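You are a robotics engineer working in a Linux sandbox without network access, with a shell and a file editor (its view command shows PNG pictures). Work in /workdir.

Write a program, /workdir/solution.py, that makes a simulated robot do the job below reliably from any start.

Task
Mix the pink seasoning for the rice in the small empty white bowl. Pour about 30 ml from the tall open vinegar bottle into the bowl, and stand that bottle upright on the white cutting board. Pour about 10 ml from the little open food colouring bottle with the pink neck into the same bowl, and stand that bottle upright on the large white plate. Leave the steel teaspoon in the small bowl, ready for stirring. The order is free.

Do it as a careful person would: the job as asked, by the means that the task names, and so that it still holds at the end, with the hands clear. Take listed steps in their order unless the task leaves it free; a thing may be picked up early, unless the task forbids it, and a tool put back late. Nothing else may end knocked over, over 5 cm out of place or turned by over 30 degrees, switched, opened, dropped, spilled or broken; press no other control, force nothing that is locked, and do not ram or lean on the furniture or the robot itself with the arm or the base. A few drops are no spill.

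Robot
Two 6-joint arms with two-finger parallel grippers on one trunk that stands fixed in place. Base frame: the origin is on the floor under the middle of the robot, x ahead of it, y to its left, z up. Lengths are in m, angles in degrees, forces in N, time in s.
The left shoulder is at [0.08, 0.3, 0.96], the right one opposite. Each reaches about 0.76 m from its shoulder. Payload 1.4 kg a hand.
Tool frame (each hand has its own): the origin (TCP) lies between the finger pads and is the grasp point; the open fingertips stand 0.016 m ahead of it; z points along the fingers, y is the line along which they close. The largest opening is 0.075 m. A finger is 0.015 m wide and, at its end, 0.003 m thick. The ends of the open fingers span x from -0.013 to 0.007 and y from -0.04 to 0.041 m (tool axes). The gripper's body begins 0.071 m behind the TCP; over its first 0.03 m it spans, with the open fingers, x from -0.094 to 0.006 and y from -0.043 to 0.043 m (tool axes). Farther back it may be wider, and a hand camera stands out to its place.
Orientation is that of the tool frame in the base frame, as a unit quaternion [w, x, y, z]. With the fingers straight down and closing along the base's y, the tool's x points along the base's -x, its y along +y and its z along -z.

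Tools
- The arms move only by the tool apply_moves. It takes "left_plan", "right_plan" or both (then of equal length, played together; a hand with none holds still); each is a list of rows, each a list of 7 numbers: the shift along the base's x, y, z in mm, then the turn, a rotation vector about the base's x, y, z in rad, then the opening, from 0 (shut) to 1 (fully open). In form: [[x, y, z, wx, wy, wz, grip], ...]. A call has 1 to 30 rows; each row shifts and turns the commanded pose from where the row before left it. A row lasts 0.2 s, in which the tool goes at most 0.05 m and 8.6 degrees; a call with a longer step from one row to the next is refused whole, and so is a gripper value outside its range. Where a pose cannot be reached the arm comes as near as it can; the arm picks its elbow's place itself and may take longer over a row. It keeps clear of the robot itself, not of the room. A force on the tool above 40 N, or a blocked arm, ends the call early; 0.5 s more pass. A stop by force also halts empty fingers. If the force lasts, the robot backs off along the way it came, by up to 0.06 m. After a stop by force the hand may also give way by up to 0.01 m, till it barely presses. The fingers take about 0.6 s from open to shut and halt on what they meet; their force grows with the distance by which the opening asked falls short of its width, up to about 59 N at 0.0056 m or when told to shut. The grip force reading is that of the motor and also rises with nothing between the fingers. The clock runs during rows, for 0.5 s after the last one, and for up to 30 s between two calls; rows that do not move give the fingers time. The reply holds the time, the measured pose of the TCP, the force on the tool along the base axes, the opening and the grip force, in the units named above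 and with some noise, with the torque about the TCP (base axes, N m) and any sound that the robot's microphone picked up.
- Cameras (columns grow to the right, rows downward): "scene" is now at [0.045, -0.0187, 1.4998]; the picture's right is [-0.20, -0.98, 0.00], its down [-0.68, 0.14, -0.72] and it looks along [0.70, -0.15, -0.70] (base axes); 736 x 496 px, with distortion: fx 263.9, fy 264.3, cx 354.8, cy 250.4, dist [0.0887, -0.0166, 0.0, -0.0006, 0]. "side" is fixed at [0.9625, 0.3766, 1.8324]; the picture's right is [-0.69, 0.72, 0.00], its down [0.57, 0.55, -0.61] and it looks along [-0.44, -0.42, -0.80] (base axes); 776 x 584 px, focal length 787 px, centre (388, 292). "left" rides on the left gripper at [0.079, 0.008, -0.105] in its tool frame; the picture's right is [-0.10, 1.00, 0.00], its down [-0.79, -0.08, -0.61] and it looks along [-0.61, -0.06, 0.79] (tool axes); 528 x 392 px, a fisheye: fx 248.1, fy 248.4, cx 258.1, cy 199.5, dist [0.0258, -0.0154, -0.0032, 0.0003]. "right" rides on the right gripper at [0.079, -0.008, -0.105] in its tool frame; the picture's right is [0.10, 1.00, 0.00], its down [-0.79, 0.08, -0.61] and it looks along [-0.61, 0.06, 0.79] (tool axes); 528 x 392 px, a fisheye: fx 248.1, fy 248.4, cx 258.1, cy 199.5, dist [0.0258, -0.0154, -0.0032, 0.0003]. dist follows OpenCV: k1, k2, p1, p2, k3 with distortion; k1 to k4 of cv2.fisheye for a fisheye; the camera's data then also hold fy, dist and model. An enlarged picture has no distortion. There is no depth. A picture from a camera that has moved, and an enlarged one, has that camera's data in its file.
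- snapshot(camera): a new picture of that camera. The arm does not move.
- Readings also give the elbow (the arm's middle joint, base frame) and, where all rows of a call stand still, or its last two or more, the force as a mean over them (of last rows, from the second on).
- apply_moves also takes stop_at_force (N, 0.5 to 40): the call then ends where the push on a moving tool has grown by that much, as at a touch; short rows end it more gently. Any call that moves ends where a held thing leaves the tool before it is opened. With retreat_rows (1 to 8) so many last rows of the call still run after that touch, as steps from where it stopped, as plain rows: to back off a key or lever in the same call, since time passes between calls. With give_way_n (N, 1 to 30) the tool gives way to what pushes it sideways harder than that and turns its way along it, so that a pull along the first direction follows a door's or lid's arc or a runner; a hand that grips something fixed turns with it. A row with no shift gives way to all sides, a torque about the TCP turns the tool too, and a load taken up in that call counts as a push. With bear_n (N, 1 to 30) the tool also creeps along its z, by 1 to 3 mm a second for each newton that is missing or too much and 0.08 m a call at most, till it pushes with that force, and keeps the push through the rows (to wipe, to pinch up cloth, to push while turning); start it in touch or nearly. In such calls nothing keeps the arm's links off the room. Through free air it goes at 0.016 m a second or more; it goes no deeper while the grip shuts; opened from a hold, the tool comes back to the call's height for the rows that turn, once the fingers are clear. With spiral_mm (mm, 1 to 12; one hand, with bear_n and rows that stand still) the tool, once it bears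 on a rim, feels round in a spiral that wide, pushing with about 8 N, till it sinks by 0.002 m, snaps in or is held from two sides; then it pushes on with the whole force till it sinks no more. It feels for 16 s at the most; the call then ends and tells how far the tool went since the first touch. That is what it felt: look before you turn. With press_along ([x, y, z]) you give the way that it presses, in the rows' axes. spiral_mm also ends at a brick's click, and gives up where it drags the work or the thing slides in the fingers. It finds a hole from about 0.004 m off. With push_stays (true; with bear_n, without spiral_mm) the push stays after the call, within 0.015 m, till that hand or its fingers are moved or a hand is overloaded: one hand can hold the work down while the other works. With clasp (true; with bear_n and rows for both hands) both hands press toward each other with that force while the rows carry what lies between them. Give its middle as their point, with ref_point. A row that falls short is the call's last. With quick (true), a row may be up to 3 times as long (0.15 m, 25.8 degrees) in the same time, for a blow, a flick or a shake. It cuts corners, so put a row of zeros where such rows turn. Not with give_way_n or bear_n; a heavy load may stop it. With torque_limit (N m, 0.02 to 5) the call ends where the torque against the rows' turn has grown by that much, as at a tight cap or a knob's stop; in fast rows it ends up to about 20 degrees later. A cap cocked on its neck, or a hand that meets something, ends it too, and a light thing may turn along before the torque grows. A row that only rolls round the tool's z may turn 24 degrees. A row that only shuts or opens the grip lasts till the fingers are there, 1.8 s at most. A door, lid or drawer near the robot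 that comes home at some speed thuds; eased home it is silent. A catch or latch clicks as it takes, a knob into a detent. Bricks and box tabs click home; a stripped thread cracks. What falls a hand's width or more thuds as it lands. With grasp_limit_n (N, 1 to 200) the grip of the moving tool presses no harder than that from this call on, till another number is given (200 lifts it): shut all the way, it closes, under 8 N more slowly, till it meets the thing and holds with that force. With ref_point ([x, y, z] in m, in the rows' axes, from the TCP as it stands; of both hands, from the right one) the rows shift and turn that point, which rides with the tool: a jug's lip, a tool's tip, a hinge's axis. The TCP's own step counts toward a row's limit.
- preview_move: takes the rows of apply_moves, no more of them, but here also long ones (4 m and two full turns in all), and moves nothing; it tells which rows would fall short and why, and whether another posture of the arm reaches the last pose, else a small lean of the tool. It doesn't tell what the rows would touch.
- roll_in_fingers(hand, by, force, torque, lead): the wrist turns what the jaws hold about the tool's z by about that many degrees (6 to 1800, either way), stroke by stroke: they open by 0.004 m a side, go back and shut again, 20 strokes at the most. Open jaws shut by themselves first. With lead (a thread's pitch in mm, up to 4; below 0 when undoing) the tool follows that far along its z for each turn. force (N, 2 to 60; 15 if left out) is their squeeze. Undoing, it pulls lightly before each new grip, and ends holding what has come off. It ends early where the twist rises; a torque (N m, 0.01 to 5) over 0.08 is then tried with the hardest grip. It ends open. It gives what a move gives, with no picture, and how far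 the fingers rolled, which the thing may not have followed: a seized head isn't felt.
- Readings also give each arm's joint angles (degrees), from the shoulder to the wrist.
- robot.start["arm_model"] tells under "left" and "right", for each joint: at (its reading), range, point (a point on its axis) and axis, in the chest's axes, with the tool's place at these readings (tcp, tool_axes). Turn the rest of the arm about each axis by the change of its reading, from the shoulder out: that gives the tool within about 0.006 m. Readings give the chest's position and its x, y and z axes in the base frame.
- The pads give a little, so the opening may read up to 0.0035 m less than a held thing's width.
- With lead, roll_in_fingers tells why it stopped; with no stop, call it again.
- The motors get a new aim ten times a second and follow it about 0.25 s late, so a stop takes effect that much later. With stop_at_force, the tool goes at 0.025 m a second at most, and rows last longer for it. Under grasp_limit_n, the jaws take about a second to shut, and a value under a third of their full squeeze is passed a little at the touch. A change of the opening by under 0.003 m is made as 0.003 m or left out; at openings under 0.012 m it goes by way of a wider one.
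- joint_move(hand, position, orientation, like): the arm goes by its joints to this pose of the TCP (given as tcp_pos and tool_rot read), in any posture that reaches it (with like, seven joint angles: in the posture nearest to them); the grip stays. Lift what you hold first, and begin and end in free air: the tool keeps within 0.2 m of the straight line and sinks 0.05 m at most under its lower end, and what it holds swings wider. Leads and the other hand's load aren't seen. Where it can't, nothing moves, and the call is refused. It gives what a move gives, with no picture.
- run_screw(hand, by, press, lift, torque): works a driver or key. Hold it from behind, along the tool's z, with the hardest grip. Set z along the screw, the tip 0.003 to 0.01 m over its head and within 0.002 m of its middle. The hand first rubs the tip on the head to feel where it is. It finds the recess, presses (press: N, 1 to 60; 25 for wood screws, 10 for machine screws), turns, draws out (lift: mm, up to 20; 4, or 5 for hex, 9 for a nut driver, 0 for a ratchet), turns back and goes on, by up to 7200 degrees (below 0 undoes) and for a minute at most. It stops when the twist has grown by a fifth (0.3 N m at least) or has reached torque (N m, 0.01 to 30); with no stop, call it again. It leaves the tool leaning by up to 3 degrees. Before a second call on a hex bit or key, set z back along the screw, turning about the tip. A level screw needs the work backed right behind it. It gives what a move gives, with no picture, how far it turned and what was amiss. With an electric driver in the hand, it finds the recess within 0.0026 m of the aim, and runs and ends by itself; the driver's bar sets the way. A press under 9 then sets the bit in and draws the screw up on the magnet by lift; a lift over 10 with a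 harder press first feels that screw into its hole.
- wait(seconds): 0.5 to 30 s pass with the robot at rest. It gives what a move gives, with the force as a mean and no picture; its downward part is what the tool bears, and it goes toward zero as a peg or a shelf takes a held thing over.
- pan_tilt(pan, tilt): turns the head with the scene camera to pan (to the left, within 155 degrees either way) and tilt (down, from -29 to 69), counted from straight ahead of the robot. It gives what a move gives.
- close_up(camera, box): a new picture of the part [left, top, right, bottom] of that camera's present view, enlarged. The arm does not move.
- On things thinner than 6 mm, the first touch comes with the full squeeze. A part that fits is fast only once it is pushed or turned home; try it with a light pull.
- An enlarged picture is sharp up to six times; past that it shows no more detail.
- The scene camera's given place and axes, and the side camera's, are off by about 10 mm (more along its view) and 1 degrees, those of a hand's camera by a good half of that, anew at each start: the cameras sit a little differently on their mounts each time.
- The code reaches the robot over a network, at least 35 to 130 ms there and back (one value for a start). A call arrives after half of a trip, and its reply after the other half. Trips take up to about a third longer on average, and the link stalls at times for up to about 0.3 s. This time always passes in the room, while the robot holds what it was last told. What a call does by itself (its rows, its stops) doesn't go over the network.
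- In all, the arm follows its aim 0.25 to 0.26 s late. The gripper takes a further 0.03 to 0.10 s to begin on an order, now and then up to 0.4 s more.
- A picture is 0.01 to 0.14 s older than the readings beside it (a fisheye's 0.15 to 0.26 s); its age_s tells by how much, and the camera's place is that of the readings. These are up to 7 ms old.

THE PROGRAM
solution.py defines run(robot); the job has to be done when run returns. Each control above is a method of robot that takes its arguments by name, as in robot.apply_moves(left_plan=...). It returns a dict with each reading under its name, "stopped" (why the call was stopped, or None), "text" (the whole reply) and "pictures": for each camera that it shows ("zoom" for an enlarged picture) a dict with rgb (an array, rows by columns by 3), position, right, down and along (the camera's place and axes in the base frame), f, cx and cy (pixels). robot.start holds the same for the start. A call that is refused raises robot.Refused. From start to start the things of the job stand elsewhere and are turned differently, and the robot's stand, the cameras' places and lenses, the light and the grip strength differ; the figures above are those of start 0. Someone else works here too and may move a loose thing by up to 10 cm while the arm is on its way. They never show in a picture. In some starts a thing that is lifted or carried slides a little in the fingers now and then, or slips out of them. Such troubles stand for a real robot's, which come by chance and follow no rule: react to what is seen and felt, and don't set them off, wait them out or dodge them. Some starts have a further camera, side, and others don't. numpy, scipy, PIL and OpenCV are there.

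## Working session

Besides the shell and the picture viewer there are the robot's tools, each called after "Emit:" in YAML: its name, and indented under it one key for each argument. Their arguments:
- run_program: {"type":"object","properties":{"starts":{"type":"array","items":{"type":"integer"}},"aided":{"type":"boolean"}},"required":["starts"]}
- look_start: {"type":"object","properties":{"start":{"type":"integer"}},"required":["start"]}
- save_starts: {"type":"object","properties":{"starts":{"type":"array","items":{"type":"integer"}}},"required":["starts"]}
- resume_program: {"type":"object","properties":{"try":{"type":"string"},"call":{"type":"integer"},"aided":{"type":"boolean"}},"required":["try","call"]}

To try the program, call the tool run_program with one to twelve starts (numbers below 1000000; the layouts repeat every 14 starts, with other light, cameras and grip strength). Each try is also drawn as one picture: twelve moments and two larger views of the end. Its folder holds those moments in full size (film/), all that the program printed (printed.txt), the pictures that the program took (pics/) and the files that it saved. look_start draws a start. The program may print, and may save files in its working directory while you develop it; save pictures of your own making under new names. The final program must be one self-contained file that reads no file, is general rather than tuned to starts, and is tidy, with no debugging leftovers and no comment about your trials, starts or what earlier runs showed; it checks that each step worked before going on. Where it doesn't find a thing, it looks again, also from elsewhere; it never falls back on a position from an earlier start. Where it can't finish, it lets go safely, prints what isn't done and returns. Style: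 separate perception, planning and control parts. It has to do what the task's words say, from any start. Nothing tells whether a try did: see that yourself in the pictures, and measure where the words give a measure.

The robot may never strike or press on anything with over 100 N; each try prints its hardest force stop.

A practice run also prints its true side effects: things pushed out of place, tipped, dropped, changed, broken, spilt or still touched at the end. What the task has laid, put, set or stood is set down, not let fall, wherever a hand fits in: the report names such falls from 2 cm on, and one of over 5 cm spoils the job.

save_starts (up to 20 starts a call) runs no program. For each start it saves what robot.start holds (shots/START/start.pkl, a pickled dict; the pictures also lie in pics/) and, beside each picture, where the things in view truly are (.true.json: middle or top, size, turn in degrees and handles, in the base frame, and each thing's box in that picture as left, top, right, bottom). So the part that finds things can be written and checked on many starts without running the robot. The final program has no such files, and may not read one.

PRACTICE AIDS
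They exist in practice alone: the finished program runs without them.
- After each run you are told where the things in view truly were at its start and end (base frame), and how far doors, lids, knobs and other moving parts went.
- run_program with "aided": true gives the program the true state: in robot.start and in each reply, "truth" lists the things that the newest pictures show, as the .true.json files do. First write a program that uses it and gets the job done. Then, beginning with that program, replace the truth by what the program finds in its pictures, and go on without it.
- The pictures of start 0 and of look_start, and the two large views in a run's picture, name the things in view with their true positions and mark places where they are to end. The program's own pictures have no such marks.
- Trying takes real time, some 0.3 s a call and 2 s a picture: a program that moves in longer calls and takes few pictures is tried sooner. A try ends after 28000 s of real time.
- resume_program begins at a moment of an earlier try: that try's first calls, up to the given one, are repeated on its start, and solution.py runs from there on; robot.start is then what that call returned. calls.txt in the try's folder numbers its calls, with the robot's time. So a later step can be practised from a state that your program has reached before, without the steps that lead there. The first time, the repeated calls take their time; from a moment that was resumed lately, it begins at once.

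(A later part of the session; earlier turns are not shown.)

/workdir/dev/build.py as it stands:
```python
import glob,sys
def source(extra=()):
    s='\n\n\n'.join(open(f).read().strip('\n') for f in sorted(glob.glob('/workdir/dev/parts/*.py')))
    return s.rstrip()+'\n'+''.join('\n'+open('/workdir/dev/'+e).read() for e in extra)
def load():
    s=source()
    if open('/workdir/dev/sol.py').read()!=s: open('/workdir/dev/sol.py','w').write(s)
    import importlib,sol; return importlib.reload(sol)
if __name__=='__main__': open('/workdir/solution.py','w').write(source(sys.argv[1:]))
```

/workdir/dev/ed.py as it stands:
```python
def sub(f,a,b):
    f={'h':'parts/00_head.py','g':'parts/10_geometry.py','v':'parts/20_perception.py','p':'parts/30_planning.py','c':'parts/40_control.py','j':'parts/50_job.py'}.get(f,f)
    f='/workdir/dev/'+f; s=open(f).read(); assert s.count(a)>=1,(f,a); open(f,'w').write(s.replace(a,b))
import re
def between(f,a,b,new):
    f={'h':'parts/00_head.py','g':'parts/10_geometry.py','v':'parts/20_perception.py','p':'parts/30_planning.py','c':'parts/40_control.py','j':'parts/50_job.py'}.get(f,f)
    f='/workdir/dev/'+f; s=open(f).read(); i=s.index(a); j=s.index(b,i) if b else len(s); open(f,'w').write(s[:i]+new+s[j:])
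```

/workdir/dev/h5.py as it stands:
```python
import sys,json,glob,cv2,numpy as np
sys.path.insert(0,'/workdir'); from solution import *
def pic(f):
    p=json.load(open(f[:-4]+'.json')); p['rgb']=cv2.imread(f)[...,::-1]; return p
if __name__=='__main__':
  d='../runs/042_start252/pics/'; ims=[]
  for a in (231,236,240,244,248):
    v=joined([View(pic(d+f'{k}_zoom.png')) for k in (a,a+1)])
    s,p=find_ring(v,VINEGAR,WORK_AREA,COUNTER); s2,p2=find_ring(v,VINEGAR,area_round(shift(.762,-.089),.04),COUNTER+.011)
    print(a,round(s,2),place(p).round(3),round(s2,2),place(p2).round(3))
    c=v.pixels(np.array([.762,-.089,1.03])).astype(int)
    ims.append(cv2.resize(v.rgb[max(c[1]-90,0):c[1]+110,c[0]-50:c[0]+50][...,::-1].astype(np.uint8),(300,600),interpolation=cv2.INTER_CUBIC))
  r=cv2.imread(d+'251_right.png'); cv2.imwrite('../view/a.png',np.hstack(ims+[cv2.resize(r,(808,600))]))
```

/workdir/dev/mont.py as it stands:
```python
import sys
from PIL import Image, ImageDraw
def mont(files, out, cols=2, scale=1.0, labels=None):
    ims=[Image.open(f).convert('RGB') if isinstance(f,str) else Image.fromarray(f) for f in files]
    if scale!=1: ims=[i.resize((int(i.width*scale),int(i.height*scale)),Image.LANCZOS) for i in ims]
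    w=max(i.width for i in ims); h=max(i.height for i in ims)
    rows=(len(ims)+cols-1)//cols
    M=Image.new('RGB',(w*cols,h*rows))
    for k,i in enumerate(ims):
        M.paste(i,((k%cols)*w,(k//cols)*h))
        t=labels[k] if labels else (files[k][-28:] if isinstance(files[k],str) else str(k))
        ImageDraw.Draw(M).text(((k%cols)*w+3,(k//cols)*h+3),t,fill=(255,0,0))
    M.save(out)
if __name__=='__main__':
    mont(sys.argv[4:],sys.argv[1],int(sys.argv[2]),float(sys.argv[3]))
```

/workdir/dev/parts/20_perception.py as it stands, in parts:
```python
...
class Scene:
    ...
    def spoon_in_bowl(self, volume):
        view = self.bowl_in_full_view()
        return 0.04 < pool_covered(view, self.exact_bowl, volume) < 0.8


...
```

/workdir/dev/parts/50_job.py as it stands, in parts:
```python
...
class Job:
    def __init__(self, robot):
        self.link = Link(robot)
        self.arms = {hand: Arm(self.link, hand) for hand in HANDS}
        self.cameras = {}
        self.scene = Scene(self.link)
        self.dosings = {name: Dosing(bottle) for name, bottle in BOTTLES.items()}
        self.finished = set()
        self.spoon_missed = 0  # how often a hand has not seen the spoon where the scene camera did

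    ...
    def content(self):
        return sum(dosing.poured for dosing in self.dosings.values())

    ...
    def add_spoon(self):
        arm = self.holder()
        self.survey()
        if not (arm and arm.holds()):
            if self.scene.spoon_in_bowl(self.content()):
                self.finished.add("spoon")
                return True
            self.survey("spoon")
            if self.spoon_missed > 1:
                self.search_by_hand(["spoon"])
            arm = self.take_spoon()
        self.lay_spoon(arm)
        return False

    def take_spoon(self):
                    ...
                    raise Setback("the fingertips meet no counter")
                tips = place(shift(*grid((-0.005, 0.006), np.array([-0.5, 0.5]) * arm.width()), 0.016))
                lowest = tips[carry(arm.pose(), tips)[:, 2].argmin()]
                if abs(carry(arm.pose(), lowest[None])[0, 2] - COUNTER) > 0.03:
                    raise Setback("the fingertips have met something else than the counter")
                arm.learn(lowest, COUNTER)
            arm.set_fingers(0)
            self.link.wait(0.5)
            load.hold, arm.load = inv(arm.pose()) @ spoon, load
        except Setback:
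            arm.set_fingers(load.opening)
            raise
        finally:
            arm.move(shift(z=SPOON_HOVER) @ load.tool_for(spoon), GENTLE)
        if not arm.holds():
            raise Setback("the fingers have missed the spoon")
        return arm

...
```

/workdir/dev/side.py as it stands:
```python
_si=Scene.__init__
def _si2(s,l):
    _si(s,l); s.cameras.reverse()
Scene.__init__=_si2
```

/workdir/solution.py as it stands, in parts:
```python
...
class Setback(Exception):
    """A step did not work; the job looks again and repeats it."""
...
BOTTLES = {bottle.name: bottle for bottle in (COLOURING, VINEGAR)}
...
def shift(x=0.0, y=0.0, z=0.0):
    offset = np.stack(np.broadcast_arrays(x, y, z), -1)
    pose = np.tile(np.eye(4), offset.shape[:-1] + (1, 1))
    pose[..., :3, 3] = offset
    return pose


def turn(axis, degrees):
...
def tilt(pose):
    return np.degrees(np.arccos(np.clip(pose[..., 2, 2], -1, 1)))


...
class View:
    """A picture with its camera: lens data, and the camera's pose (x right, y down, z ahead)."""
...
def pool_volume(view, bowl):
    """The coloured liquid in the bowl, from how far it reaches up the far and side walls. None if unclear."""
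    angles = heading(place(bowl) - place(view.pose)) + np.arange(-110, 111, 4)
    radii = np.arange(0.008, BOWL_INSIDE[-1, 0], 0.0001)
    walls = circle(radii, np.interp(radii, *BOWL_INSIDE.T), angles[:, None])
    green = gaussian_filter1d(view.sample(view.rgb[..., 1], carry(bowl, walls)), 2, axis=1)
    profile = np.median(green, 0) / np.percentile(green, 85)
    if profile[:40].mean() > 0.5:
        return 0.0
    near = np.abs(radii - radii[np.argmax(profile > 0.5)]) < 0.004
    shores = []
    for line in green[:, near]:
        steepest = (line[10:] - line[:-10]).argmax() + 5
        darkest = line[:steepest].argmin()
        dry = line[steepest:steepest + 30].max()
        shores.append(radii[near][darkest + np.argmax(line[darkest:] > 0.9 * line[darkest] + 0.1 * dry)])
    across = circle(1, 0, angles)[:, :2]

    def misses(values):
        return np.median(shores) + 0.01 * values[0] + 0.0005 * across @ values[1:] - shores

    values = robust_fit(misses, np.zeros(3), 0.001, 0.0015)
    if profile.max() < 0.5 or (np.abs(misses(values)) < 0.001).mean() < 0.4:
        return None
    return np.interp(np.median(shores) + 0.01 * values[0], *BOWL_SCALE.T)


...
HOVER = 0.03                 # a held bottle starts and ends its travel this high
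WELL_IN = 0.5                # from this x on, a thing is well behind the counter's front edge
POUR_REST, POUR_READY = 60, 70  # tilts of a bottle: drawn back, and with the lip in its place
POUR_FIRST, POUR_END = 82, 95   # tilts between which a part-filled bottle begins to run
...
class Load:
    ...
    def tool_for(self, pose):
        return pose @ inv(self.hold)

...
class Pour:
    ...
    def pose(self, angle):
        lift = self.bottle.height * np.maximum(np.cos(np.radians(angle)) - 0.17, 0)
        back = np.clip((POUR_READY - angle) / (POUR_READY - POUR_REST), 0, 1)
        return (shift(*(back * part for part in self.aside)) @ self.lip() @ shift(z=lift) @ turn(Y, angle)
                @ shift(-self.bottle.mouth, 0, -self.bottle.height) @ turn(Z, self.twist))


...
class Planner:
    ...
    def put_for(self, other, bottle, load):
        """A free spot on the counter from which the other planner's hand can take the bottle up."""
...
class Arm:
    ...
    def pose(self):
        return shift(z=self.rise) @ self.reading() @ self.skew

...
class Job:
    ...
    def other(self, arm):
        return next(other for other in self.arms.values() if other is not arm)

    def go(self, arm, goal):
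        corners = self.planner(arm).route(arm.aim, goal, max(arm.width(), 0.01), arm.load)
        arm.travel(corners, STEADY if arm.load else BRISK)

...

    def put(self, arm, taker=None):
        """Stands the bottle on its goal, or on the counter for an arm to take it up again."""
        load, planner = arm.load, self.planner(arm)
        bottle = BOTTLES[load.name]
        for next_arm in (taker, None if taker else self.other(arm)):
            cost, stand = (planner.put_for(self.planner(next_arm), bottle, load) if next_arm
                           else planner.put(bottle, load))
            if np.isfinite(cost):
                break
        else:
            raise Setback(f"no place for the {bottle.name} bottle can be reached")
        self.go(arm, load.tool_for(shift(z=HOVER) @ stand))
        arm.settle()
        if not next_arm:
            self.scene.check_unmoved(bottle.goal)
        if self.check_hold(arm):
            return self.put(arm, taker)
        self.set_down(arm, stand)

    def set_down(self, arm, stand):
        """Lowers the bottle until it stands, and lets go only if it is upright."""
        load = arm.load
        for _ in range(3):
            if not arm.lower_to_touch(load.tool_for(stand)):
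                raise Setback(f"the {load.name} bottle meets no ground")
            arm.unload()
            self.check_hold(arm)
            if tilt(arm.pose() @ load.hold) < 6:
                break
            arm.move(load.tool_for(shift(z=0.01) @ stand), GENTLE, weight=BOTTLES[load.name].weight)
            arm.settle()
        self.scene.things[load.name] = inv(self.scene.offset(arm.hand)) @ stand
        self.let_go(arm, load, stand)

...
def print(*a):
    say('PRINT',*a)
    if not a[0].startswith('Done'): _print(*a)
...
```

```bash
cd /workdir/runs; for s in 324 0; do echo == $s; grep -n -B9 -A6 "STOPPED" 064_start$s/dbg.txt | cut -c1-200; done; echo == 105; grep -n -m1 -B22 -A22 "no place" 064_start105/dbg.txt | cut -c1-220; grep -m2 update 064_start105/dbg.txt
```

```text
== 324
219-421 [258 p121] find_spoon 0.73 [0.37 0.07 0.9 ] 104 ([0.372, 0.066, 0.907], 0)
220-421 [260 p123] find_spoon 0.55 [0.362 0.067 0.9  ] 108 ([0.372, 0.066, 0.907], 0)
221-421 [260 p123] agree right [7. 4. 0.] rise -1 skew [0. 0. 0.] [ 0.6  0.2 -2. ]
222-429 [264 p123] lower_to_touch True [-0.  1.  5.]
223-433 [268 p124] find_spoon 0.43 [0.373 0.079 0.9  ] -66 ([0.372, 0.066, 0.907], 0)
224-433 [268 p124] find_spoon 0.65 [0.373 0.067 0.9  ] 104 ([0.372, 0.066, 0.907], 0)
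225-433 [268 p124] agree right [10.  1.  0.] rise -2 skew [0. 0. 0.] [ 0.6  0.2 -2. ]
226-439 [272 p124] lower_to_touch True [-1.  0.  4.]
227-444 [275 p124] take_spoon w [0.0588, 0.0017]
228:446 STOPPED stopped in row 8 (right hand): the held thing left the tool; the commanded pose is now the measured one
229-448 RESUME aim-pose [ 49. 117. -63.] [-27.9  30.3 -30.6] aimq [33. 24. 89. -6.  6. -6.] [45.0, 31.4, 0.0, 61.3, 51.5, 78.5, -34.1] w 0.0 0.0 [0.419 0.072 1.014]
230-448 PRINT Trying again: the right arm has stopped in row 8 (right hand): the held thing left the tool; the commanded pose is now the measured one
231-453 [280 p126] find_spoon 0.57 [0.393 0.099 0.9  ] 126 ([0.408, 0.087, 0.907], 13)
232-453 [280 p126] update unseen [] boa[0.741 0.045] pla[0.505 0.276] bow[0.518 0.003] vin[ 0.653 -0.098] col[0.515 0.27 ] pin[0.575 0.383] yel[ 0.493 -0.329] spo[0.434 0.043]
233-453 [281 p127] refit_outline bowl 0.98 [ 3.  0. -4.] [ 0.3  0.6 -0. ]
234-453 [281 p127] pool_covered 0.00
== 0
191-350 [234 p111] spoon_lookouts [array([-0.05 ,  0.   ,  0.085]), array([-0.06,  0.  ,  0.11]), array([-0.05,  0.  ,  0.06]), array([-0.06 ,  0.   ,  0.135])]
192-378 [239 p112] find_spoon 0.39 [ 0.439 -0.218  0.9  ] -156 ([0.452, -0.214, 0.907], 0)
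193-378 [239 p112] find_spoon 0.58 [ 0.449 -0.21   0.9  ] 20 ([0.452, -0.214, 0.907], 0)
194-378 [239 p112] agree right [  5. -17.   0.] rise -15 skew [0. 0. 0.] [ 0.1  2.8 -0.3]
195-388 [246 p112] lower_to_touch True [ 0.  1. -8.]
196-391 [249 p113] find_spoon 0.36 [ 0.434 -0.221  0.9  ] -154 ([0.452, -0.214, 0.907], 0)
197-391 [249 p113] find_spoon 0.47 [ 0.46  -0.204  0.9  ] 22 ([0.452, -0.214, 0.907], 0)
198-391 [249 p113] agree right [ 16. -11.   0.] rise -4 skew [0. 0. 0.] [ 0.1  2.8 -0.3]
199-398 [254 p113] lower_to_touch True [3. 0. 2.]
200:403 STOPPED stopped in row 8 (right hand): the held thing left the tool; the commanded pose is now the measured one
201-404 RESUME aim-pose [ 7. -1. 19.] [0.1 0.5 0. ] aimq [14. 26. 73. 60.  4. -8.] [13.5, 24.2, 0.0, 80.0, 53.0, 85.6, -7.5] w 0.0 0.0 [ 0.48  -0.192  0.956]
202-404 PRINT Trying again: the right arm has stopped in row 8 (right hand): the held thing left the tool; the commanded pose is now the measured one
203-409 [261 p115] find_spoon 0.55 [ 0.446 -0.186  0.9  ] 30 ([0.452, -0.206, 0.907], 18)
204-409 [261 p115] update unseen [] boa[ 0.782 -0.005] pla[0.554 0.231] bow[ 0.487 -0.029] vin[ 0.706 -0.108] col[0.566 0.221] pin[0.631 0.339] yel[ 0.529 -0.375] spo[ 0.385 -0.221]
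205-409 [262 p116] refit_outline bowl 0.98 [ 0.  0. -2.] [0.8 1.2 0. ]
206-409 [262 p116] pool_covered 0.00
== 105
38-91 [64 p23] trim tilt aim 85.45 read 84.79 err [ 1. -1. -8.] F [3.5, -2.6, -1.4]
39-94 [66 p24] refit_outline bowl 0.82 [-0. -0. -0.] [-0.  0. -0.]
40-94 [66 p24] pool_volume 4.826928688654606
41-96 [68 p25] refit_outline bowl 0.80 [-0. -0.  0.] [-0.  0.  0.]
42-96 [68 p25] pool_volume 4.73563591804958
43-96 [68 p25] advance 4.7 next 86.84
44-96 [69 p26] find_bottle col True 0.83 [-0.  0.  0.] [1.7 0.6 0. ] ([0.574, -0.098, 1.001], 63)
45-101 [70 p26] trim tilt aim 86.84 read 86.08 err [1. 0. 3.] F [4.1, -3.4, 0.5]
46-104 [72 p27] refit_outline bowl 0.79 [-0. -0.  0.] [-0.  0. -0.]
47-104 [72 p27] pool_volume 6.734731536950415
48-106 [74 p28] refit_outline bowl 0.79 [-0. -0. -0.] [-0.  0. -0.]
49-106 [74 p28] pool_volume 7.55225008488748
50-106 [74 p28] advance 7.6 next 88.21
51-106 [75 p29] find_bottle col True 0.83 [-0.  0.  0.] [ 1.4  0.5 -0. ] ([0.574, -0.099, 1.002], 63)
52-111 [76 p29] trim tilt aim 88.21 read 87.59 err [-0.  0. -3.] F [1.5, -1.3, -1.0]
53-114 [78 p30] refit_outline bowl 0.78 [-0. -0. -0.] [-0.  0. -0.]
54-114 [78 p30] pool_volume 11.848450254313466
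55-116 [80 p31] refit_outline bowl 0.77 [-0. -0. -0.] [ 0.  0. -0.]
56-116 [80 p31] pool_volume 11.80371867497756
57-116 [80 p31] advance 11.8 next 87.46
58-116 [81 p32] find_bottle col True 0.83 [-1.  1.  0.] [ 0.6  4.1 -0. ] ([0.574, -0.099, 1.009], 65)
59-116 [81 p32] check_hold True secure True [-0.001 -0.     0.049] 22.9
60:116 PRINT Trying again: no place for the colouring bottle can be reached
61-126 [85 p34] find_spoon 0.55 [ 0.416 -0.025  0.9  ] 84 ([0.414, -0.032, 0.907], 0)
62-126 [85 p34] update unseen ['yellow cap'] boa[ 0.816 -0.013] pla[0.488 0.272] bow[ 0.565 -0.133] vin[ 0.691 -0.263] pin[0.651 0.337] spo[ 0.408 -0.095]
63-126 [86 p35] refit_outline bowl 0.84 [ 3. -8. 21.] [ 0.6  0.2 -0. ]
64-126 [87 p36] refit_outline bowl 0.93 [ 0. -0.  0.] [-0.  0.  0.]
65-126 [87 p36] pool_volume 0.0
66-133 [89 p37] refit_outline bowl 0.93 [ 0. -0.  0.] [-0.  0.  0.]
67-133 [89 p37] pool_volume 0.0
68-136 [91 p38] refit_outline bowl 0.93 [ 0. -0.  0.] [-0.  0.  0.]
69-136 [91 p38] pool_volume 0.0
70-138 [93 p39] refit_outline bowl 0.93 [-0.  0. -0.] [-0.  0.  0.]
71-138 [93 p39] pool_volume 0.0
72-140 PRINT Trying again: the pool in the bowl is not in clear view
73-140 [96 p41] find_spoon 0.55 [ 0.416 -0.027  0.9  ] 84 ([0.414, -0.032, 0.907], 0)
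74-140 [96 p41] update unseen ['yellow cap'] boa[ 0.82  -0.013] pla[0.488 0.272] bow[ 0.565 -0.133] vin[ 0.691 -0.263] pin[0.651 0.337] spo[ 0.408 -0.096]
75-140 [97 p42] refit_outline bowl 0.84 [ 3. -8. 22.] [ 0.6  0.2 -0. ]
76-140 [98 p43] refit_outline bowl 0.92 [-0.  0. -0.] [-0. -0.  0.]
77-140 [98 p43] pool_volume 0.0
78-148 [100 p44] refit_outline bowl 0.92 [-0.  0. -0.] [-0. -0.  0.]
79-148 [100 p44] pool_volume 0.0
80-150 [102 p45] refit_outline bowl 0.93 [-0.  0. -0.] [-0. -0.  0.]
81-150 [102 p45] pool_volume 0.0
82-152 [104 p46] refit_outline bowl 0.93 [ 0. -0.  0.] [-0. -0.  0.]
23 [24 p8] update unseen ['yellow cap'] boa[ 0.816 -0.013] pla[0.489 0.272] bow[ 0.565 -0.132] vin[ 0.691 -0.263] col[0.651 0.011] pin[0.651 0.337] spo[ 0.408 -0.093]
126 [85 p34] update unseen ['yellow cap'] boa[ 0.816 -0.013] pla[0.488 0.272] bow[ 0.565 -0.133] vin[ 0.691 -0.263] pin[0.651 0.337] spo[ 0.408 -0.095]
```

```bash
cd /workdir/runs; echo == 101; head -50 064_start101/dbg.txt | cut -c1-200; echo == 100;  grep -n -m1 -B16 -A8 "not in clear" 064_start100/dbg.txt | cut -c1-220
```

```text
== 101
18 [12 p2] camera_mount [ 3.  0. -7.] [ 0.  -0.1  0.4]
24 [20 p5] camera_mount [ 3. -2. -9.] [0.1 0.1 0.3]
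25 [24 p8] find_spoon 0.65 [ 0.408 -0.163  0.9  ] 90 ([0.418, -0.164, 0.907], 0)
25 [24 p8] update unseen [] boa[ 0.758 -0.019] pla[0.436 0.233] bow[ 0.515 -0.129] vin[ 0.539 -0.331] col[0.538 0.039] pin[0.595 0.337] yel[ 0.485 -0.385] spo[ 0.408 -0.233]
25 [25 p9] refit_outline bowl 1.00 [ 2. 17. 19.] [0.2 0.4 0. ]
25 [26 p10] refit_outline bowl 1.00 [-0.  0.  0.] [0. 0. 0.]
25 [26 p10] pool_volume 0.0
25 [26 p10] plan_errand right 2.65 True [-0.003  0.     0.046]
41 [31 p11] find_bottle col False 0.96 [12. -0. 12.] [-1.1 -0.8 -0. ] ([0.546, 0.04, 0.943], 0)
41 [31 p11] agree right [10.  5.  0.] rise -11 skew [0. 0. 0.] [-0.6  0.8  0.9]
44 [34 p12] find_bottle col False 0.96 [-0. -1. -0.] [-0.2  0.1 -0. ] ([0.546, 0.04, 0.943], 0)
44 [34 p12] agree right [10.  5.  0.] rise -11 skew [0. 0. 0.] [-0.7  0.7  1.1]
46 [36 p13] find_bottle col False 0.96 [ 1.  0. -1.] [0.3 0.2 0. ] ([0.546, 0.04, 0.943], 0)
46 [36 p13] agree right [11.  5.  0.] rise -10 skew [0. 0. 0.] [-0.5  0.5  0.8]
50 [38 p14] find_bottle col False 0.96 [-1.  0. -1.] [-1.   1.5 -0. ] ([0.546, 0.04, 0.943], 0)
50 [38 p14] agree right [11.  5.  0.] rise -9 skew [0. 0. 0.] [-1.1 -1.   1.7]
60 [45 p15] find_bottle col True 0.96 [-1.  1.  1.] [-0.1 -2.5 -0. ] ([0.547, 0.039, 0.973], 1)
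60 [45 p15] check_hold True secure True [ 0.001 -0.     0.05 ] 34.9
60 [45 p15] pick w [0.0302, 0.0302]
60 [45 p15] pour 1.57 toward 120.0 twist -30 above 0.038 aside [-0.015  0.     0.   ]
60 [46 p16] refit_outline bowl 0.77 [ 3. 17. 19.] [0.  0.3 0. ]
67 [48 p17] refit_outline bowl 0.96 [0. 1. 1.] [0. 0. 0.]
67 [48 p17] pool_volume 0.0
70 [49 p17] trim tilt aim 70.00 read 69.76 err [ 2. -3.  8.] F [-1.6, -0.8, -0.2]
72 [51 p18] find_bottle col True 0.92 [ 0.  0. -0.] [-0.3  0.3 -0. ] ([0.533, -0.166, 1.003], 60)
76 [52 p18] trim tilt aim 82.00 read 82.00 err [ 2.  0. -3.] F [0.9, -0.7, 0.7]
79 [54 p19] refit_outline bowl 0.90 [0. 0. 0.] [0. 0. 0.]
79 [54 p19] pool_volume 0.0
79 [54 p19] advance 0.0 next 83.55
79 [55 p20] find_bottle col True 0.96 [ 0.  0. -0.] [-0.3  0.2  0. ] ([0.532, -0.167, 1.005], 59)
84 [56 p20] trim tilt aim 83.55 read 83.07 err [-0.  0. -1.] F [0.4, -0.6, 0.7]
86 [58 p21] refit_outline bowl 0.89 [0. 0. 0.] [ 0.  0. -0.]
86 [58 p21] pool_volume 0.0
86 [58 p21] advance 0.0 next 85.09
86 [59 p22] find_bottle col True 1.00 [ 0.  0. -0.] [-0.3  0.3  0. ] ([0.532, -0.167, 1.008], 60)
92 [60 p22] trim tilt aim 85.09 read 84.84 err [-0.  0. -2.] F [1.9, 2.9, 1.4]
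94 [62 p23] refit_outline bowl 0.91 [0. 0. 0.] [ 0.  0. -0.]
94 [62 p23] pool_volume 0.0
94 [62 p23] advance 0.0 next 86.64
94 [63 p24] find_bottle col True 1.00 [ 0.  0. -0.] [-0.3  0.2 -0. ] ([0.532, -0.166, 1.007], 60)
99 [64 p24] trim tilt aim 86.64 read 86.50 err [ 0. -1. -2.] F [1.1, -1.1, 0.3]
102 [66 p25] refit_outline bowl 0.90 [0. 0. 0.] [ 0.  0. -0.]
102 [66 p25] pool_volume 0.0
102 [66 p25] advance 0.0 next 88.18
102 [67 p26] find_bottle col True 1.00 [ 0.  1. -0.] [-0.1 -0.1  0. ] ([0.532, -0.167, 1.006], 60)
107 [68 p26] trim tilt aim 88.18 read 87.99 err [-0. -0. -5.] F [3.4, 1.9, 0.8]
110 [70 p27] refit_outline bowl 0.93 [0. 1. 1.] [ 0.  0. -0.]
110 [70 p27] pool_volume 0.0
110 [70 p27] advance 0.0 next 89.73
110 [71 p28] find_bottle col True 1.00 [ 0.  0. -0.] [-0.4  0.2  0. ] ([0.532, -0.167, 1.012], 60)
== 100
177-320 [201 p90] refit_outline board 0.84 [ 3. -3.  2.] [ 2.2 -0.5  0. ]
178-320 [202 p91] find_bottle vin True 0.88 [-0.  0. -0.] [-0.1 -0.4  0. ] ([0.712, -0.067, 1.037], 0)
179-324 [204 p91] lower_to_touch True [7. 3. 5.]
180-325 [206 p92] find_bottle vin True 0.92 [ 0.  0. -0.] [ 0.1  0.9 -0. ] ([0.717, -0.066, 1.01], 1)
181-330 [208 p92] put w [0.0587, 0.0749]
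182-335 [211 p94] find_spoon 0.61 [0.38  0.075 0.9  ] 102 ([0.372, 0.066, 0.907], 0)
183-335 [211 p94] update unseen [] boa[0.777 0.037] pla[0.532 0.283] bow[0.539 0.001] vin[ 0.729 -0.059] col[0.541 0.281] pin[0.617 0.387] yel[ 0.513 -0.347] spo[0.394 0.007]
184-335 [212 p95] refit_outline bowl 0.99 [ 12. -13.  24.] [-0.1 -0.5 -0. ]
185-335 [213 p96] refit_outline bowl 0.98 [ 0. -0.  0.] [ 0. -0. -0.]
186-335 [213 p96] pool_volume 8.55046580475879
187-344 [215 p97] refit_outline bowl 0.99 [ 0. -0.  0.] [ 0. -0. -0.]
188-344 [215 p97] pool_volume 7.568133424058789
189-346 [217 p98] refit_outline bowl 0.99 [-0. -0. -0.] [ 0. -0. -0.]
190-346 [217 p98] pool_volume 8.094281663319975
191-348 [219 p99] refit_outline bowl 0.99 [ 0. -0.  0.] [ 0. -0. -0.]
192-348 [219 p99] pool_volume 7.743279517480976
193:350 PRINT Trying again: the pool in the bowl is not in clear view
194-350 [222 p101] find_spoon 0.61 [0.38  0.075 0.9  ] 102 ([0.372, 0.066, 0.907], 0)
195-350 [222 p101] update unseen [] boa[0.777 0.037] pla[0.532 0.283] bow[0.539 0.001] vin[ 0.729 -0.059] col[0.541 0.281] pin[0.617 0.387] yel[ 0.513 -0.345] spo[0.394 0.007]
196-350 [223 p102] refit_outline bowl 0.98 [ 13. -12.  24.] [-0.  -0.5  0. ]
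197-350 [224 p103] refit_outline bowl 0.98 [ 0. -0.  0.] [-0.  0. -0.]
198-350 [224 p103] pool_volume None
199-359 [226 p104] refit_outline bowl 0.98 [ 0. -0.  0.] [-0. -0. -0.]
200-359 [226 p104] pool_volume 8.783567380065609
201-361 [228 p105] refit_outline bowl 0.98 [ 0. -0.  0.] [-0.  0. -0.]
```

```bash
cd /workdir/dev; cat > n4.py <<'E'
import pickle,cv2,numpy as np
from mont import mont
ims=[];lab=[]
for s,ks in ((101,(17,28,34,40)),(100,(80,96,97,103)),(105,(31,36,37,43))):
    L=pickle.load(open(f'../runs/064_start{s}/log.pkl','rb'))
    for k in ks:
        while 'bowl' not in L[k] and k<len(L)-1: k+=1
        ims.append(cv2.resize(cv2.imdecode(L[k]['pic']['rgb'],1),(400,400))); lab.append(f"{s} p{k} {L[k].get('res')}"[:22])
mont(ims,'../view/a.png',4,.8,lab)
E
python3 n4.py; sed -n 60,139p parts/10_geometry.py; grep -n "check_hold\|plan_errand" ../runs/064_start105/dbg.txt | head
```

```text
def stepped(pose, move, spin):
    result = shift(*move) @ pose
    result[:3, :3] = Rotation.from_rotvec(spin).as_matrix() @ pose[:3, :3]
    return result


def circle(radius, z, degrees):
    angle = np.radians(degrees)
    return np.stack(np.broadcast_arrays(radius * np.cos(angle), radius * np.sin(angle), z), -1)


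def grid(*axes):
    """All combinations of the given values, one flat array for each axis."""
    return [values.ravel() for values in np.meshgrid(*axes, indexing="ij")]


def on_board(board, points, margin):
    local = carry(inv(board), points)
    return (np.abs(local[..., :2]) < BOARD_SIZE / 2 - margin).all(-1)


def links(hand, joints):
    """Poses of the forearm, the wrist and the tool."""
    q = np.moveaxis(joints, -1, 0)
    forearm = (shift(*SHOULDER[hand]) @ turn(Z, q[0]) @ shift(0.02) @ turn(Y, q[1])
               @ shift(z=UPPER_ARM) @ turn(Y, q[2] - 90))
    wrist = forearm @ shift(FOREARM[0], 0, FOREARM[1]) @ turn(Y, q[3]) @ shift(WRIST)
    return forearm, wrist, wrist @ turn(Z, q[4]) @ turn(X, q[5]) @ LEVEL_TOOL @ shift(*FLANGE)


def joints_for(hand, tool):
    """Joint angles for a tool pose, or for the nearest within reach, and the room left (degrees, or 2 mm)."""
    wrist = place(tool @ inv(shift(*FLANGE))) - SHOULDER[hand]
    yaw = heading(wrist)
    local = turn(Z, -yaw) @ tool @ LEVEL_TOOL.T
    pitch = np.arctan2(-local[..., 2, 0], local[..., 0, 0])
    swing = np.arcsin(np.clip(local[..., 1, 0], -1, 1))
    roll = np.arctan2(-local[..., 1, 2], local[..., 1, 1])
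    out = norm(wrist[..., :2], axis=-1) - 0.02 - WRIST * np.cos(pitch)
    up = wrist[..., 2] + WRIST * np.sin(pitch)
    forearm = np.hypot(*FOREARM)
    spare = UPPER_ARM + forearm - np.hypot(out, up)
    out, up = np.array([out, up]) * (1 + np.minimum(spare - 0.002, 0) / np.hypot(out, up))
    span = np.hypot(out, up)
    cosine = (span ** 2 + UPPER_ARM ** 2 - forearm ** 2) / (2 * span * UPPER_ARM)
    rise = np.arctan2(up, out) + np.arccos(np.clip(cosine, -1, 1))
    dip = (np.arctan2(FOREARM[1], FOREARM[0])
           - np.arctan2(up - UPPER_ARM * np.sin(rise), out - UPPER_ARM * np.cos(rise)))
    joints = np.stack([yaw, *np.degrees([np.pi / 2 - rise, dip + rise, pitch - dip, swing, roll])], -1)
    room = np.minimum(joints - JOINT_MIN, JOINT_MAX - joints).min(-1)
    return joints, np.minimum(room, spare * 500)


def within_reach(hand, tools):
    """The nearest poses that the arm can take; they give up a little of their turn to keep their place."""
    for part in (0.25,) * 15 + (1,):
        joints = joints_for(hand, tools)[0]
        reached = links(hand, joints + part * (np.clip(joints, JOINT_MIN + 1, JOINT_MAX - 1) - joints))[2]
        tools = shift(*(place(tools) - place(reached)).T) @ reached
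    return reached


def hand_balls(opening):
    """Balls (x, y, z, radius) in the tool frame that cover the gripper and its camera."""
    finger = ((0, 0.011, 0.005), (-0.003, 0, 0.007), (-0.002, -0.015, 0.008), (-0.018, -0.015, 0.008),
              (-0.004, -0.032, 0.011), (-0.033, -0.03, 0.008), (-0.006, -0.052, 0.015),
              (-0.03, -0.052, 0.013), (-0.055, -0.05, 0.011), (-0.082, -0.055, 0.009))
    return np.array([(x, side * (opening / 2 + 0.8 * r), z, r) for side in (1, -1) for x, z, r in finger]
                    + [(x, y, -0.076, 0.015) for x in (-0.083, -0.057, -0.031, -0.005)
                       for y in (-0.032, 0, 0.032)]
                    + [(-0.044, 0, z, 0.034) for z in (-0.105, -0.14, -0.175)]
                    + [(x, 0, -0.12, 0.011) for x in (0, 0.02, 0.04, 0.06)]
                    + [(0.087, 0, -0.116, 0.021)])


FINGER_EDGE = np.array([(-0.005, 0, 0.016), (-0.049, 0, -0.031), (-0.093, 0, -0.051)])
WRIST_BALLS = np.array([(0, 0, 0.055, 0.042), (-0.04, 0, 0.01, 0.04), (-WRIST, 0, 0, 0.045)])
FOREARM_BALLS = np.array([(FOREARM[0] * t, 0, FOREARM[1] * t, 0.045) for t in (0, 0.2, 0.4, 0.6, 0.8)])


8:23 [26 p10] plan_errand left 6.03 True [-0.004  0.     0.051]
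18:59 [47 p15] check_hold True secure True [-0.002 -0.     0.049] 27.0
59:116 [81 p32] check_hold True secure True [-0.001 -0.     0.049] 22.9
```

View /workdir/view/a.png

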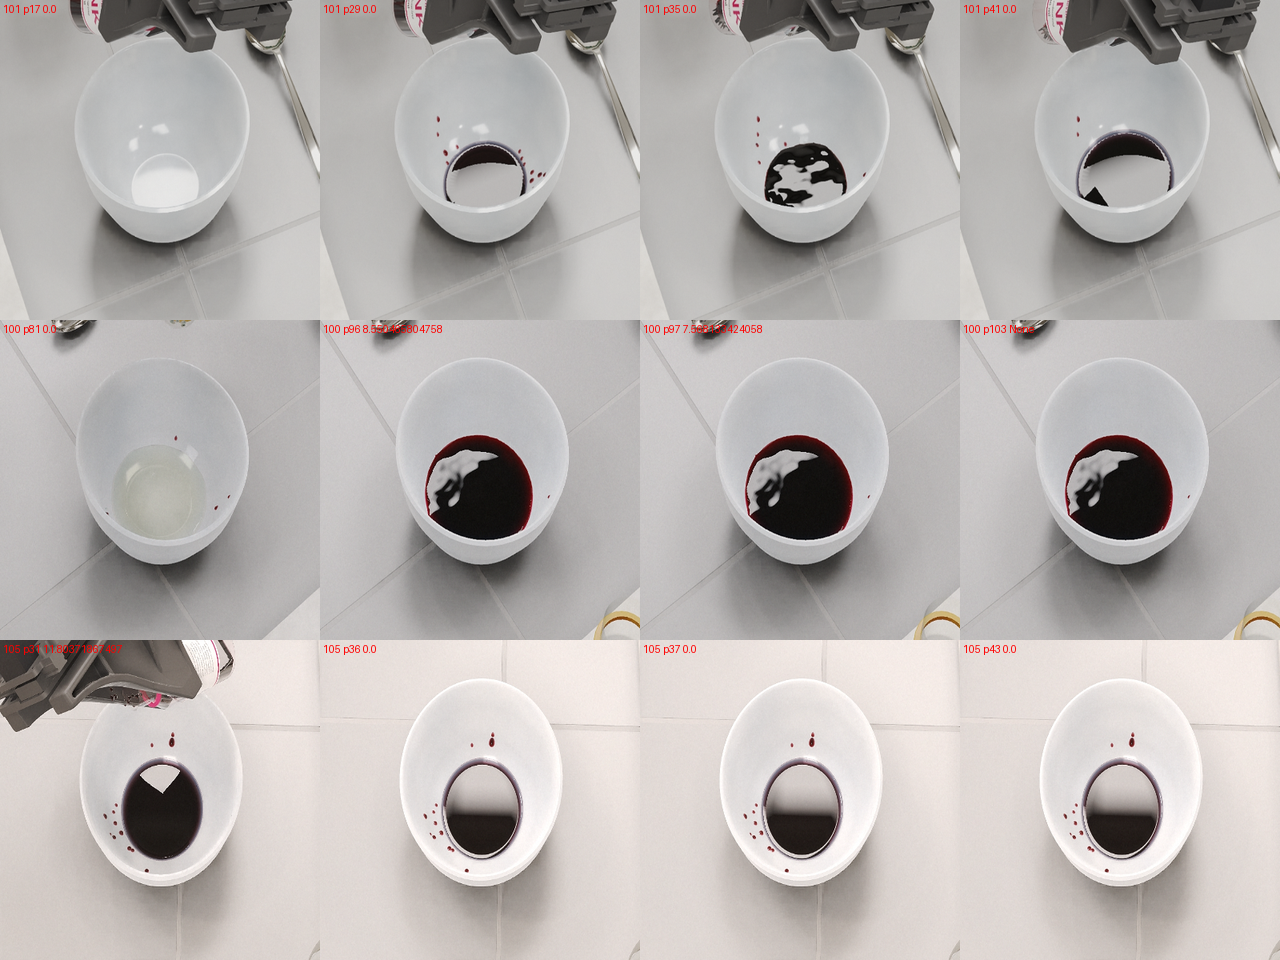

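```bash
cd /workdir/dev; python3 build.py; cp ../solution.py old_sol.py; cat > e2.py <<'E'
from ed import *
sub('v','''    """The coloured liquid in the bowl, from how far it reaches up the far and side walls. None if unclear."""''',
'''    """The coloured liquid in the bowl, from how far it reaches up the far and side walls. None if unclear.

    Its middle may mirror a lamp, but along the shore it stays dark.
    """''')
sub('v','''    if profile[:40].mean() > 0.5:
        return 0.0
    near = np.abs(radii - radii[np.argmax(profile > 0.5)]) < 0.004
''','''    dark = np.flatnonzero((profile < 0.5) & (radii < 0.042))
    if not dark.size or radii[dark[-1]] < 0.01:
        return 0.0
    near = np.abs(radii - radii[dark[-1] + np.argmax(profile[dark[-1]:] > 0.5)]) < 0.004
''')
sub('p','''POUR_REST, POUR_READY''','''LEANS = (0, 6, 12)           # from these a bottle that is set down rights itself
POUR_REST, POUR_READY''') if 0 else None
sub('p','''WELL_IN = 0.5  ''','''LEANS = (0, 6, 12)           # set down with such a lean, a bottle rights itself
WELL_IN = 0.5  ''')
between('j','''    def put(self, arm, taker=None):''','''        self.go(arm, load.tool_for(shift(z=HOVER) @ stand))''','''    def find_place(self, arm, taker):
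        """A pose in which to leave the bottle, and the arm that is to take it on from there.

        If it has turned in the fingers, it may have to lean for the hand to clear the counter.
        """
        planner, bottle = self.planner(arm), BOTTLES[arm.load.name]
        for lean in LEANS:
            leaning = shift(bottle.radius) @ turn(Y, lean) @ shift(-bottle.radius)
            load = replace(arm.load, hold=arm.load.hold @ inv(leaning))
            for next_arm in (taker, None if taker else self.other(arm)):
                cost, stand = (planner.put_for(self.planner(next_arm), bottle, load) if next_arm
                               else planner.put(bottle, load))
                if np.isfinite(cost):
                    return stand @ leaning, next_arm
        raise Setback(f"no place for the {bottle.name} bottle can be reached")

    def put(self, arm, taker=None):
        """Stands the bottle on its goal, or on the counter for an arm to take it up again."""
        load, bottle = arm.load, BOTTLES[arm.load.name]
        stand, next_arm = self.find_place(arm, taker)
''')
sub('j','''"""Lowers the bottle until it stands, and lets go only if it is upright."""''','''"""Lowers the bottle until it stands, and lets go only if it has not tilted."""''')
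sub('j','''tilt(arm.pose() @ load.hold) < 6:''','''tilt(inv(stand) @ arm.pose() @ load.hold) < 6 or tilt(arm.pose() @ load.hold) < 6:''')
E
python3 e2.py; python3 build.py; cat > n5.py <<'E'
import glob,pickle,numpy as np,cv2,sys,os
from h5 import *
import old_sol
n=0
for f in sorted(glob.glob('../runs/0[3-6]*/log.pkl')):
    try: L=pickle.load(open(f,'rb'))
    except Exception: continue
    o=[]
    for k,e in enumerate(L):
        if 'bowl' in e:
            p=dict(e['pic']); p['rgb']=cv2.imdecode(p['rgb'],1); v=View(p)
            a=old_sol.pool_volume(v,e['bowl']); b=pool_volume(v,e['bowl']); n+=1
            if (a is None)!=(b is None) or a is not None and abs(a-b)>.15: o.append(f"p{k}:{a and round(a,1)}>{b and round(b,1)}")
    if o: print(f[8:20],*o[:24])
print(n)
E
timeout 550 python3 n5.py
```

```text
030_start224 p23:0.4>1.6
035_start247 p28:0.0>0.5
037_start234 p25:0.0>1.8
038_start204 p25:0.0>1.7
040_start218 p25:0.0>0.5
040_start223 p29:0.0>6.1
064_start100 p96:8.6>39.2 p97:7.6>39.3 p98:8.1>39.3 p99:7.7>39.2 p103:None>39.3 p104:8.8>39.3 p105:7.4>39.3 p106:9.3>39.3 p110:7.4>39.2 p111:8.1>39.3 p112:9.2>39.2 p113:7.8>39.3 p117:7.3>39.3 p118:7.9>39.3 p119:7.6>39.3 p120:7.5>39.3 p124:8.6>39.1 p125:9.1>39.2 p126:8.6>39.1 p127:8.0>39.1 p131:8.0>39.3 p132:7.4>39.3 p133:7.9>39.4 p134:7.7>39.3
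064_start101 p27:0.0>3.3 p29:0.0>8.3 p31:0.0>9.9 p33:0.0>12.2 p35:0.0>10.1 p37:0.0>17.5 p39:0.0>20.2 p41:0.0>22.3
064_start105 p36:0.0>12.2 p37:0.0>12.2 p38:0.0>12.2 p39:0.0>12.1 p43:0.0>12.3 p44:0.0>12.2 p45:0.0>12.3 p46:0.0>12.2 p50:0.0>12.0 p51:0.0>12.1 p52:0.0>12.1 p53:0.0>12.1 p57:0.0>10.3 p58:0.0>10.4 p59:0.0>10.2 p60:0.0>10.5 p64:0.0>12.1 p65:0.0>12.1 p66:0.0>12.1 p67:0.0>12.1 p71:0.0>12.0 p72:0.0>12.2 p73:0.0>12.1 p74:0.0>12.2
3384
```

```bash
cd /workdir/dev; cat > n4.py <<'E'
import pickle,cv2,numpy as np
from mont import mont
from h5 import *
ims=[];lab=[]
for s,k in (('030_start224',23),('035_start247',28),('037_start234',25),('038_start204',25),('040_start218',25),('040_start223',29)):
    L=pickle.load(open(f'../runs/{s}/log.pkl','rb'))
    nxt=[j for j in range(k+1,len(L)) if 'bowl' in L[j]][0]
    for j in (k,nxt):
        ims.append(cv2.resize(cv2.imdecode(L[j]['pic']['rgb'],1),(400,400))); lab.append(f"{s} p{j} {L[j].get('res')}"[:22])
mont(ims,'../view/a.png',4,.8,lab)
E
python3 n4.py
```

```text
(no output)
```

View /workdir/view/a.png

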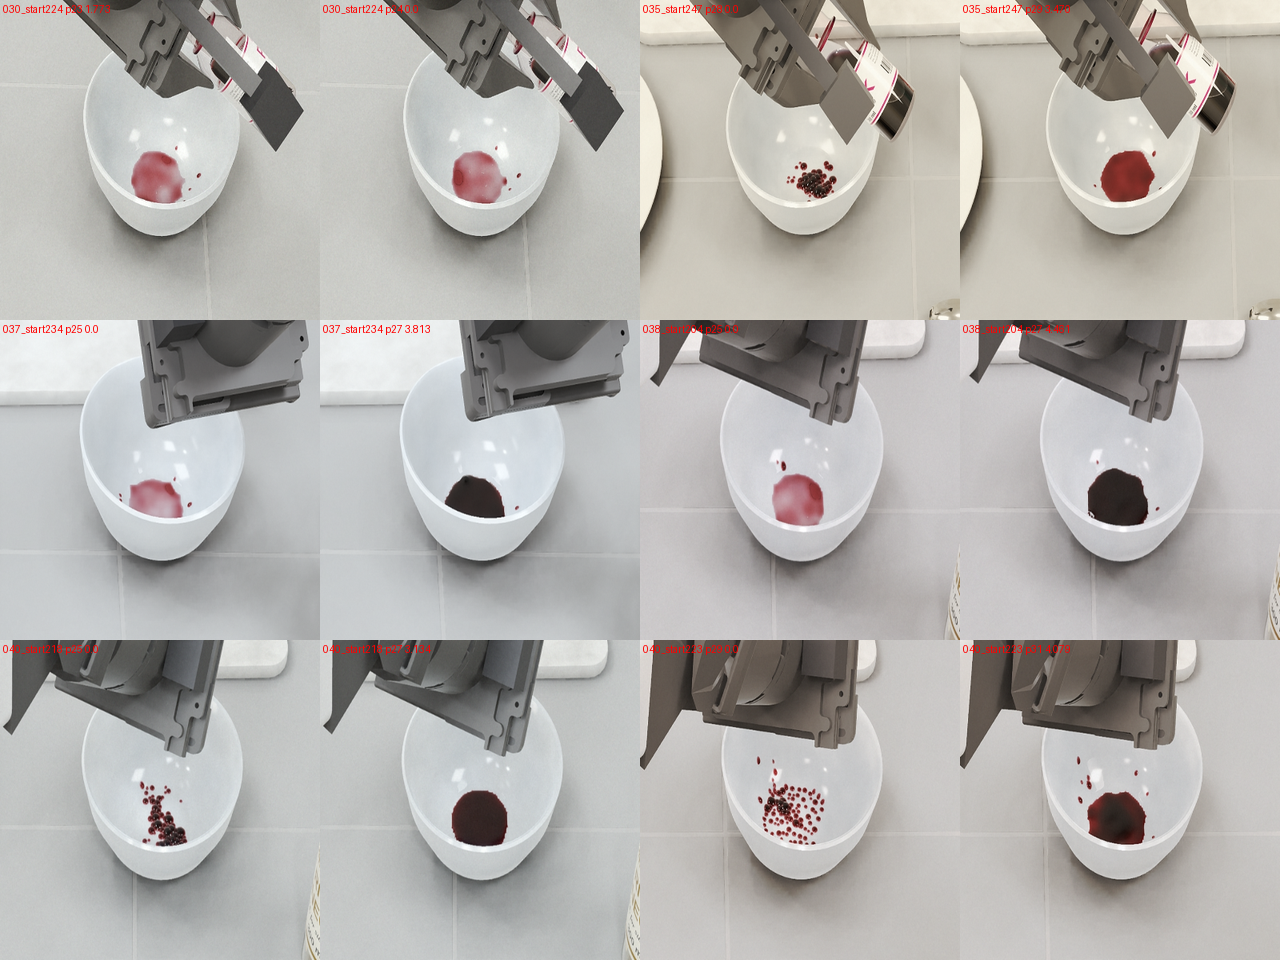

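```bash
cd /workdir/dev; cat > e3.py <<'E'
from ed import *
sub('j','''            if tilt(inv(stand) @ arm.pose() @ load.hold) < 6 or tilt(arm.pose() @ load.hold) < 6:''','''            if tilt(arm.pose() @ load.hold) < max(tilt(stand) + 3, 6):''')
sub('j','''"""Lowers the bottle until it stands, and lets go only if it has not tilted."""''','''"""Lowers the bottle until it stands, and lets go only if it will stay upright."""''')
sub('j','''        self.spoon_missed = 0 ''','''        self.spoon_taken = False
        self.spoon_missed = 0 ''')
sub('j','''            if self.scene.spoon_in_bowl(self.content()):''','''            if self.spoon_taken and self.scene.spoon_in_bowl(self.content()):''')
sub('j','''            load.hold, arm.load = inv(arm.pose()) @ spoon, load
''','''            load.hold, arm.load, self.spoon_taken = inv(arm.pose()) @ spoon, load, True
''')
E
python3 e3.py; echo 'LEANS=(12,6,0)' > lean.py; python3 build.py side.py lean.py dbg.py
```

```text
(no output)
```

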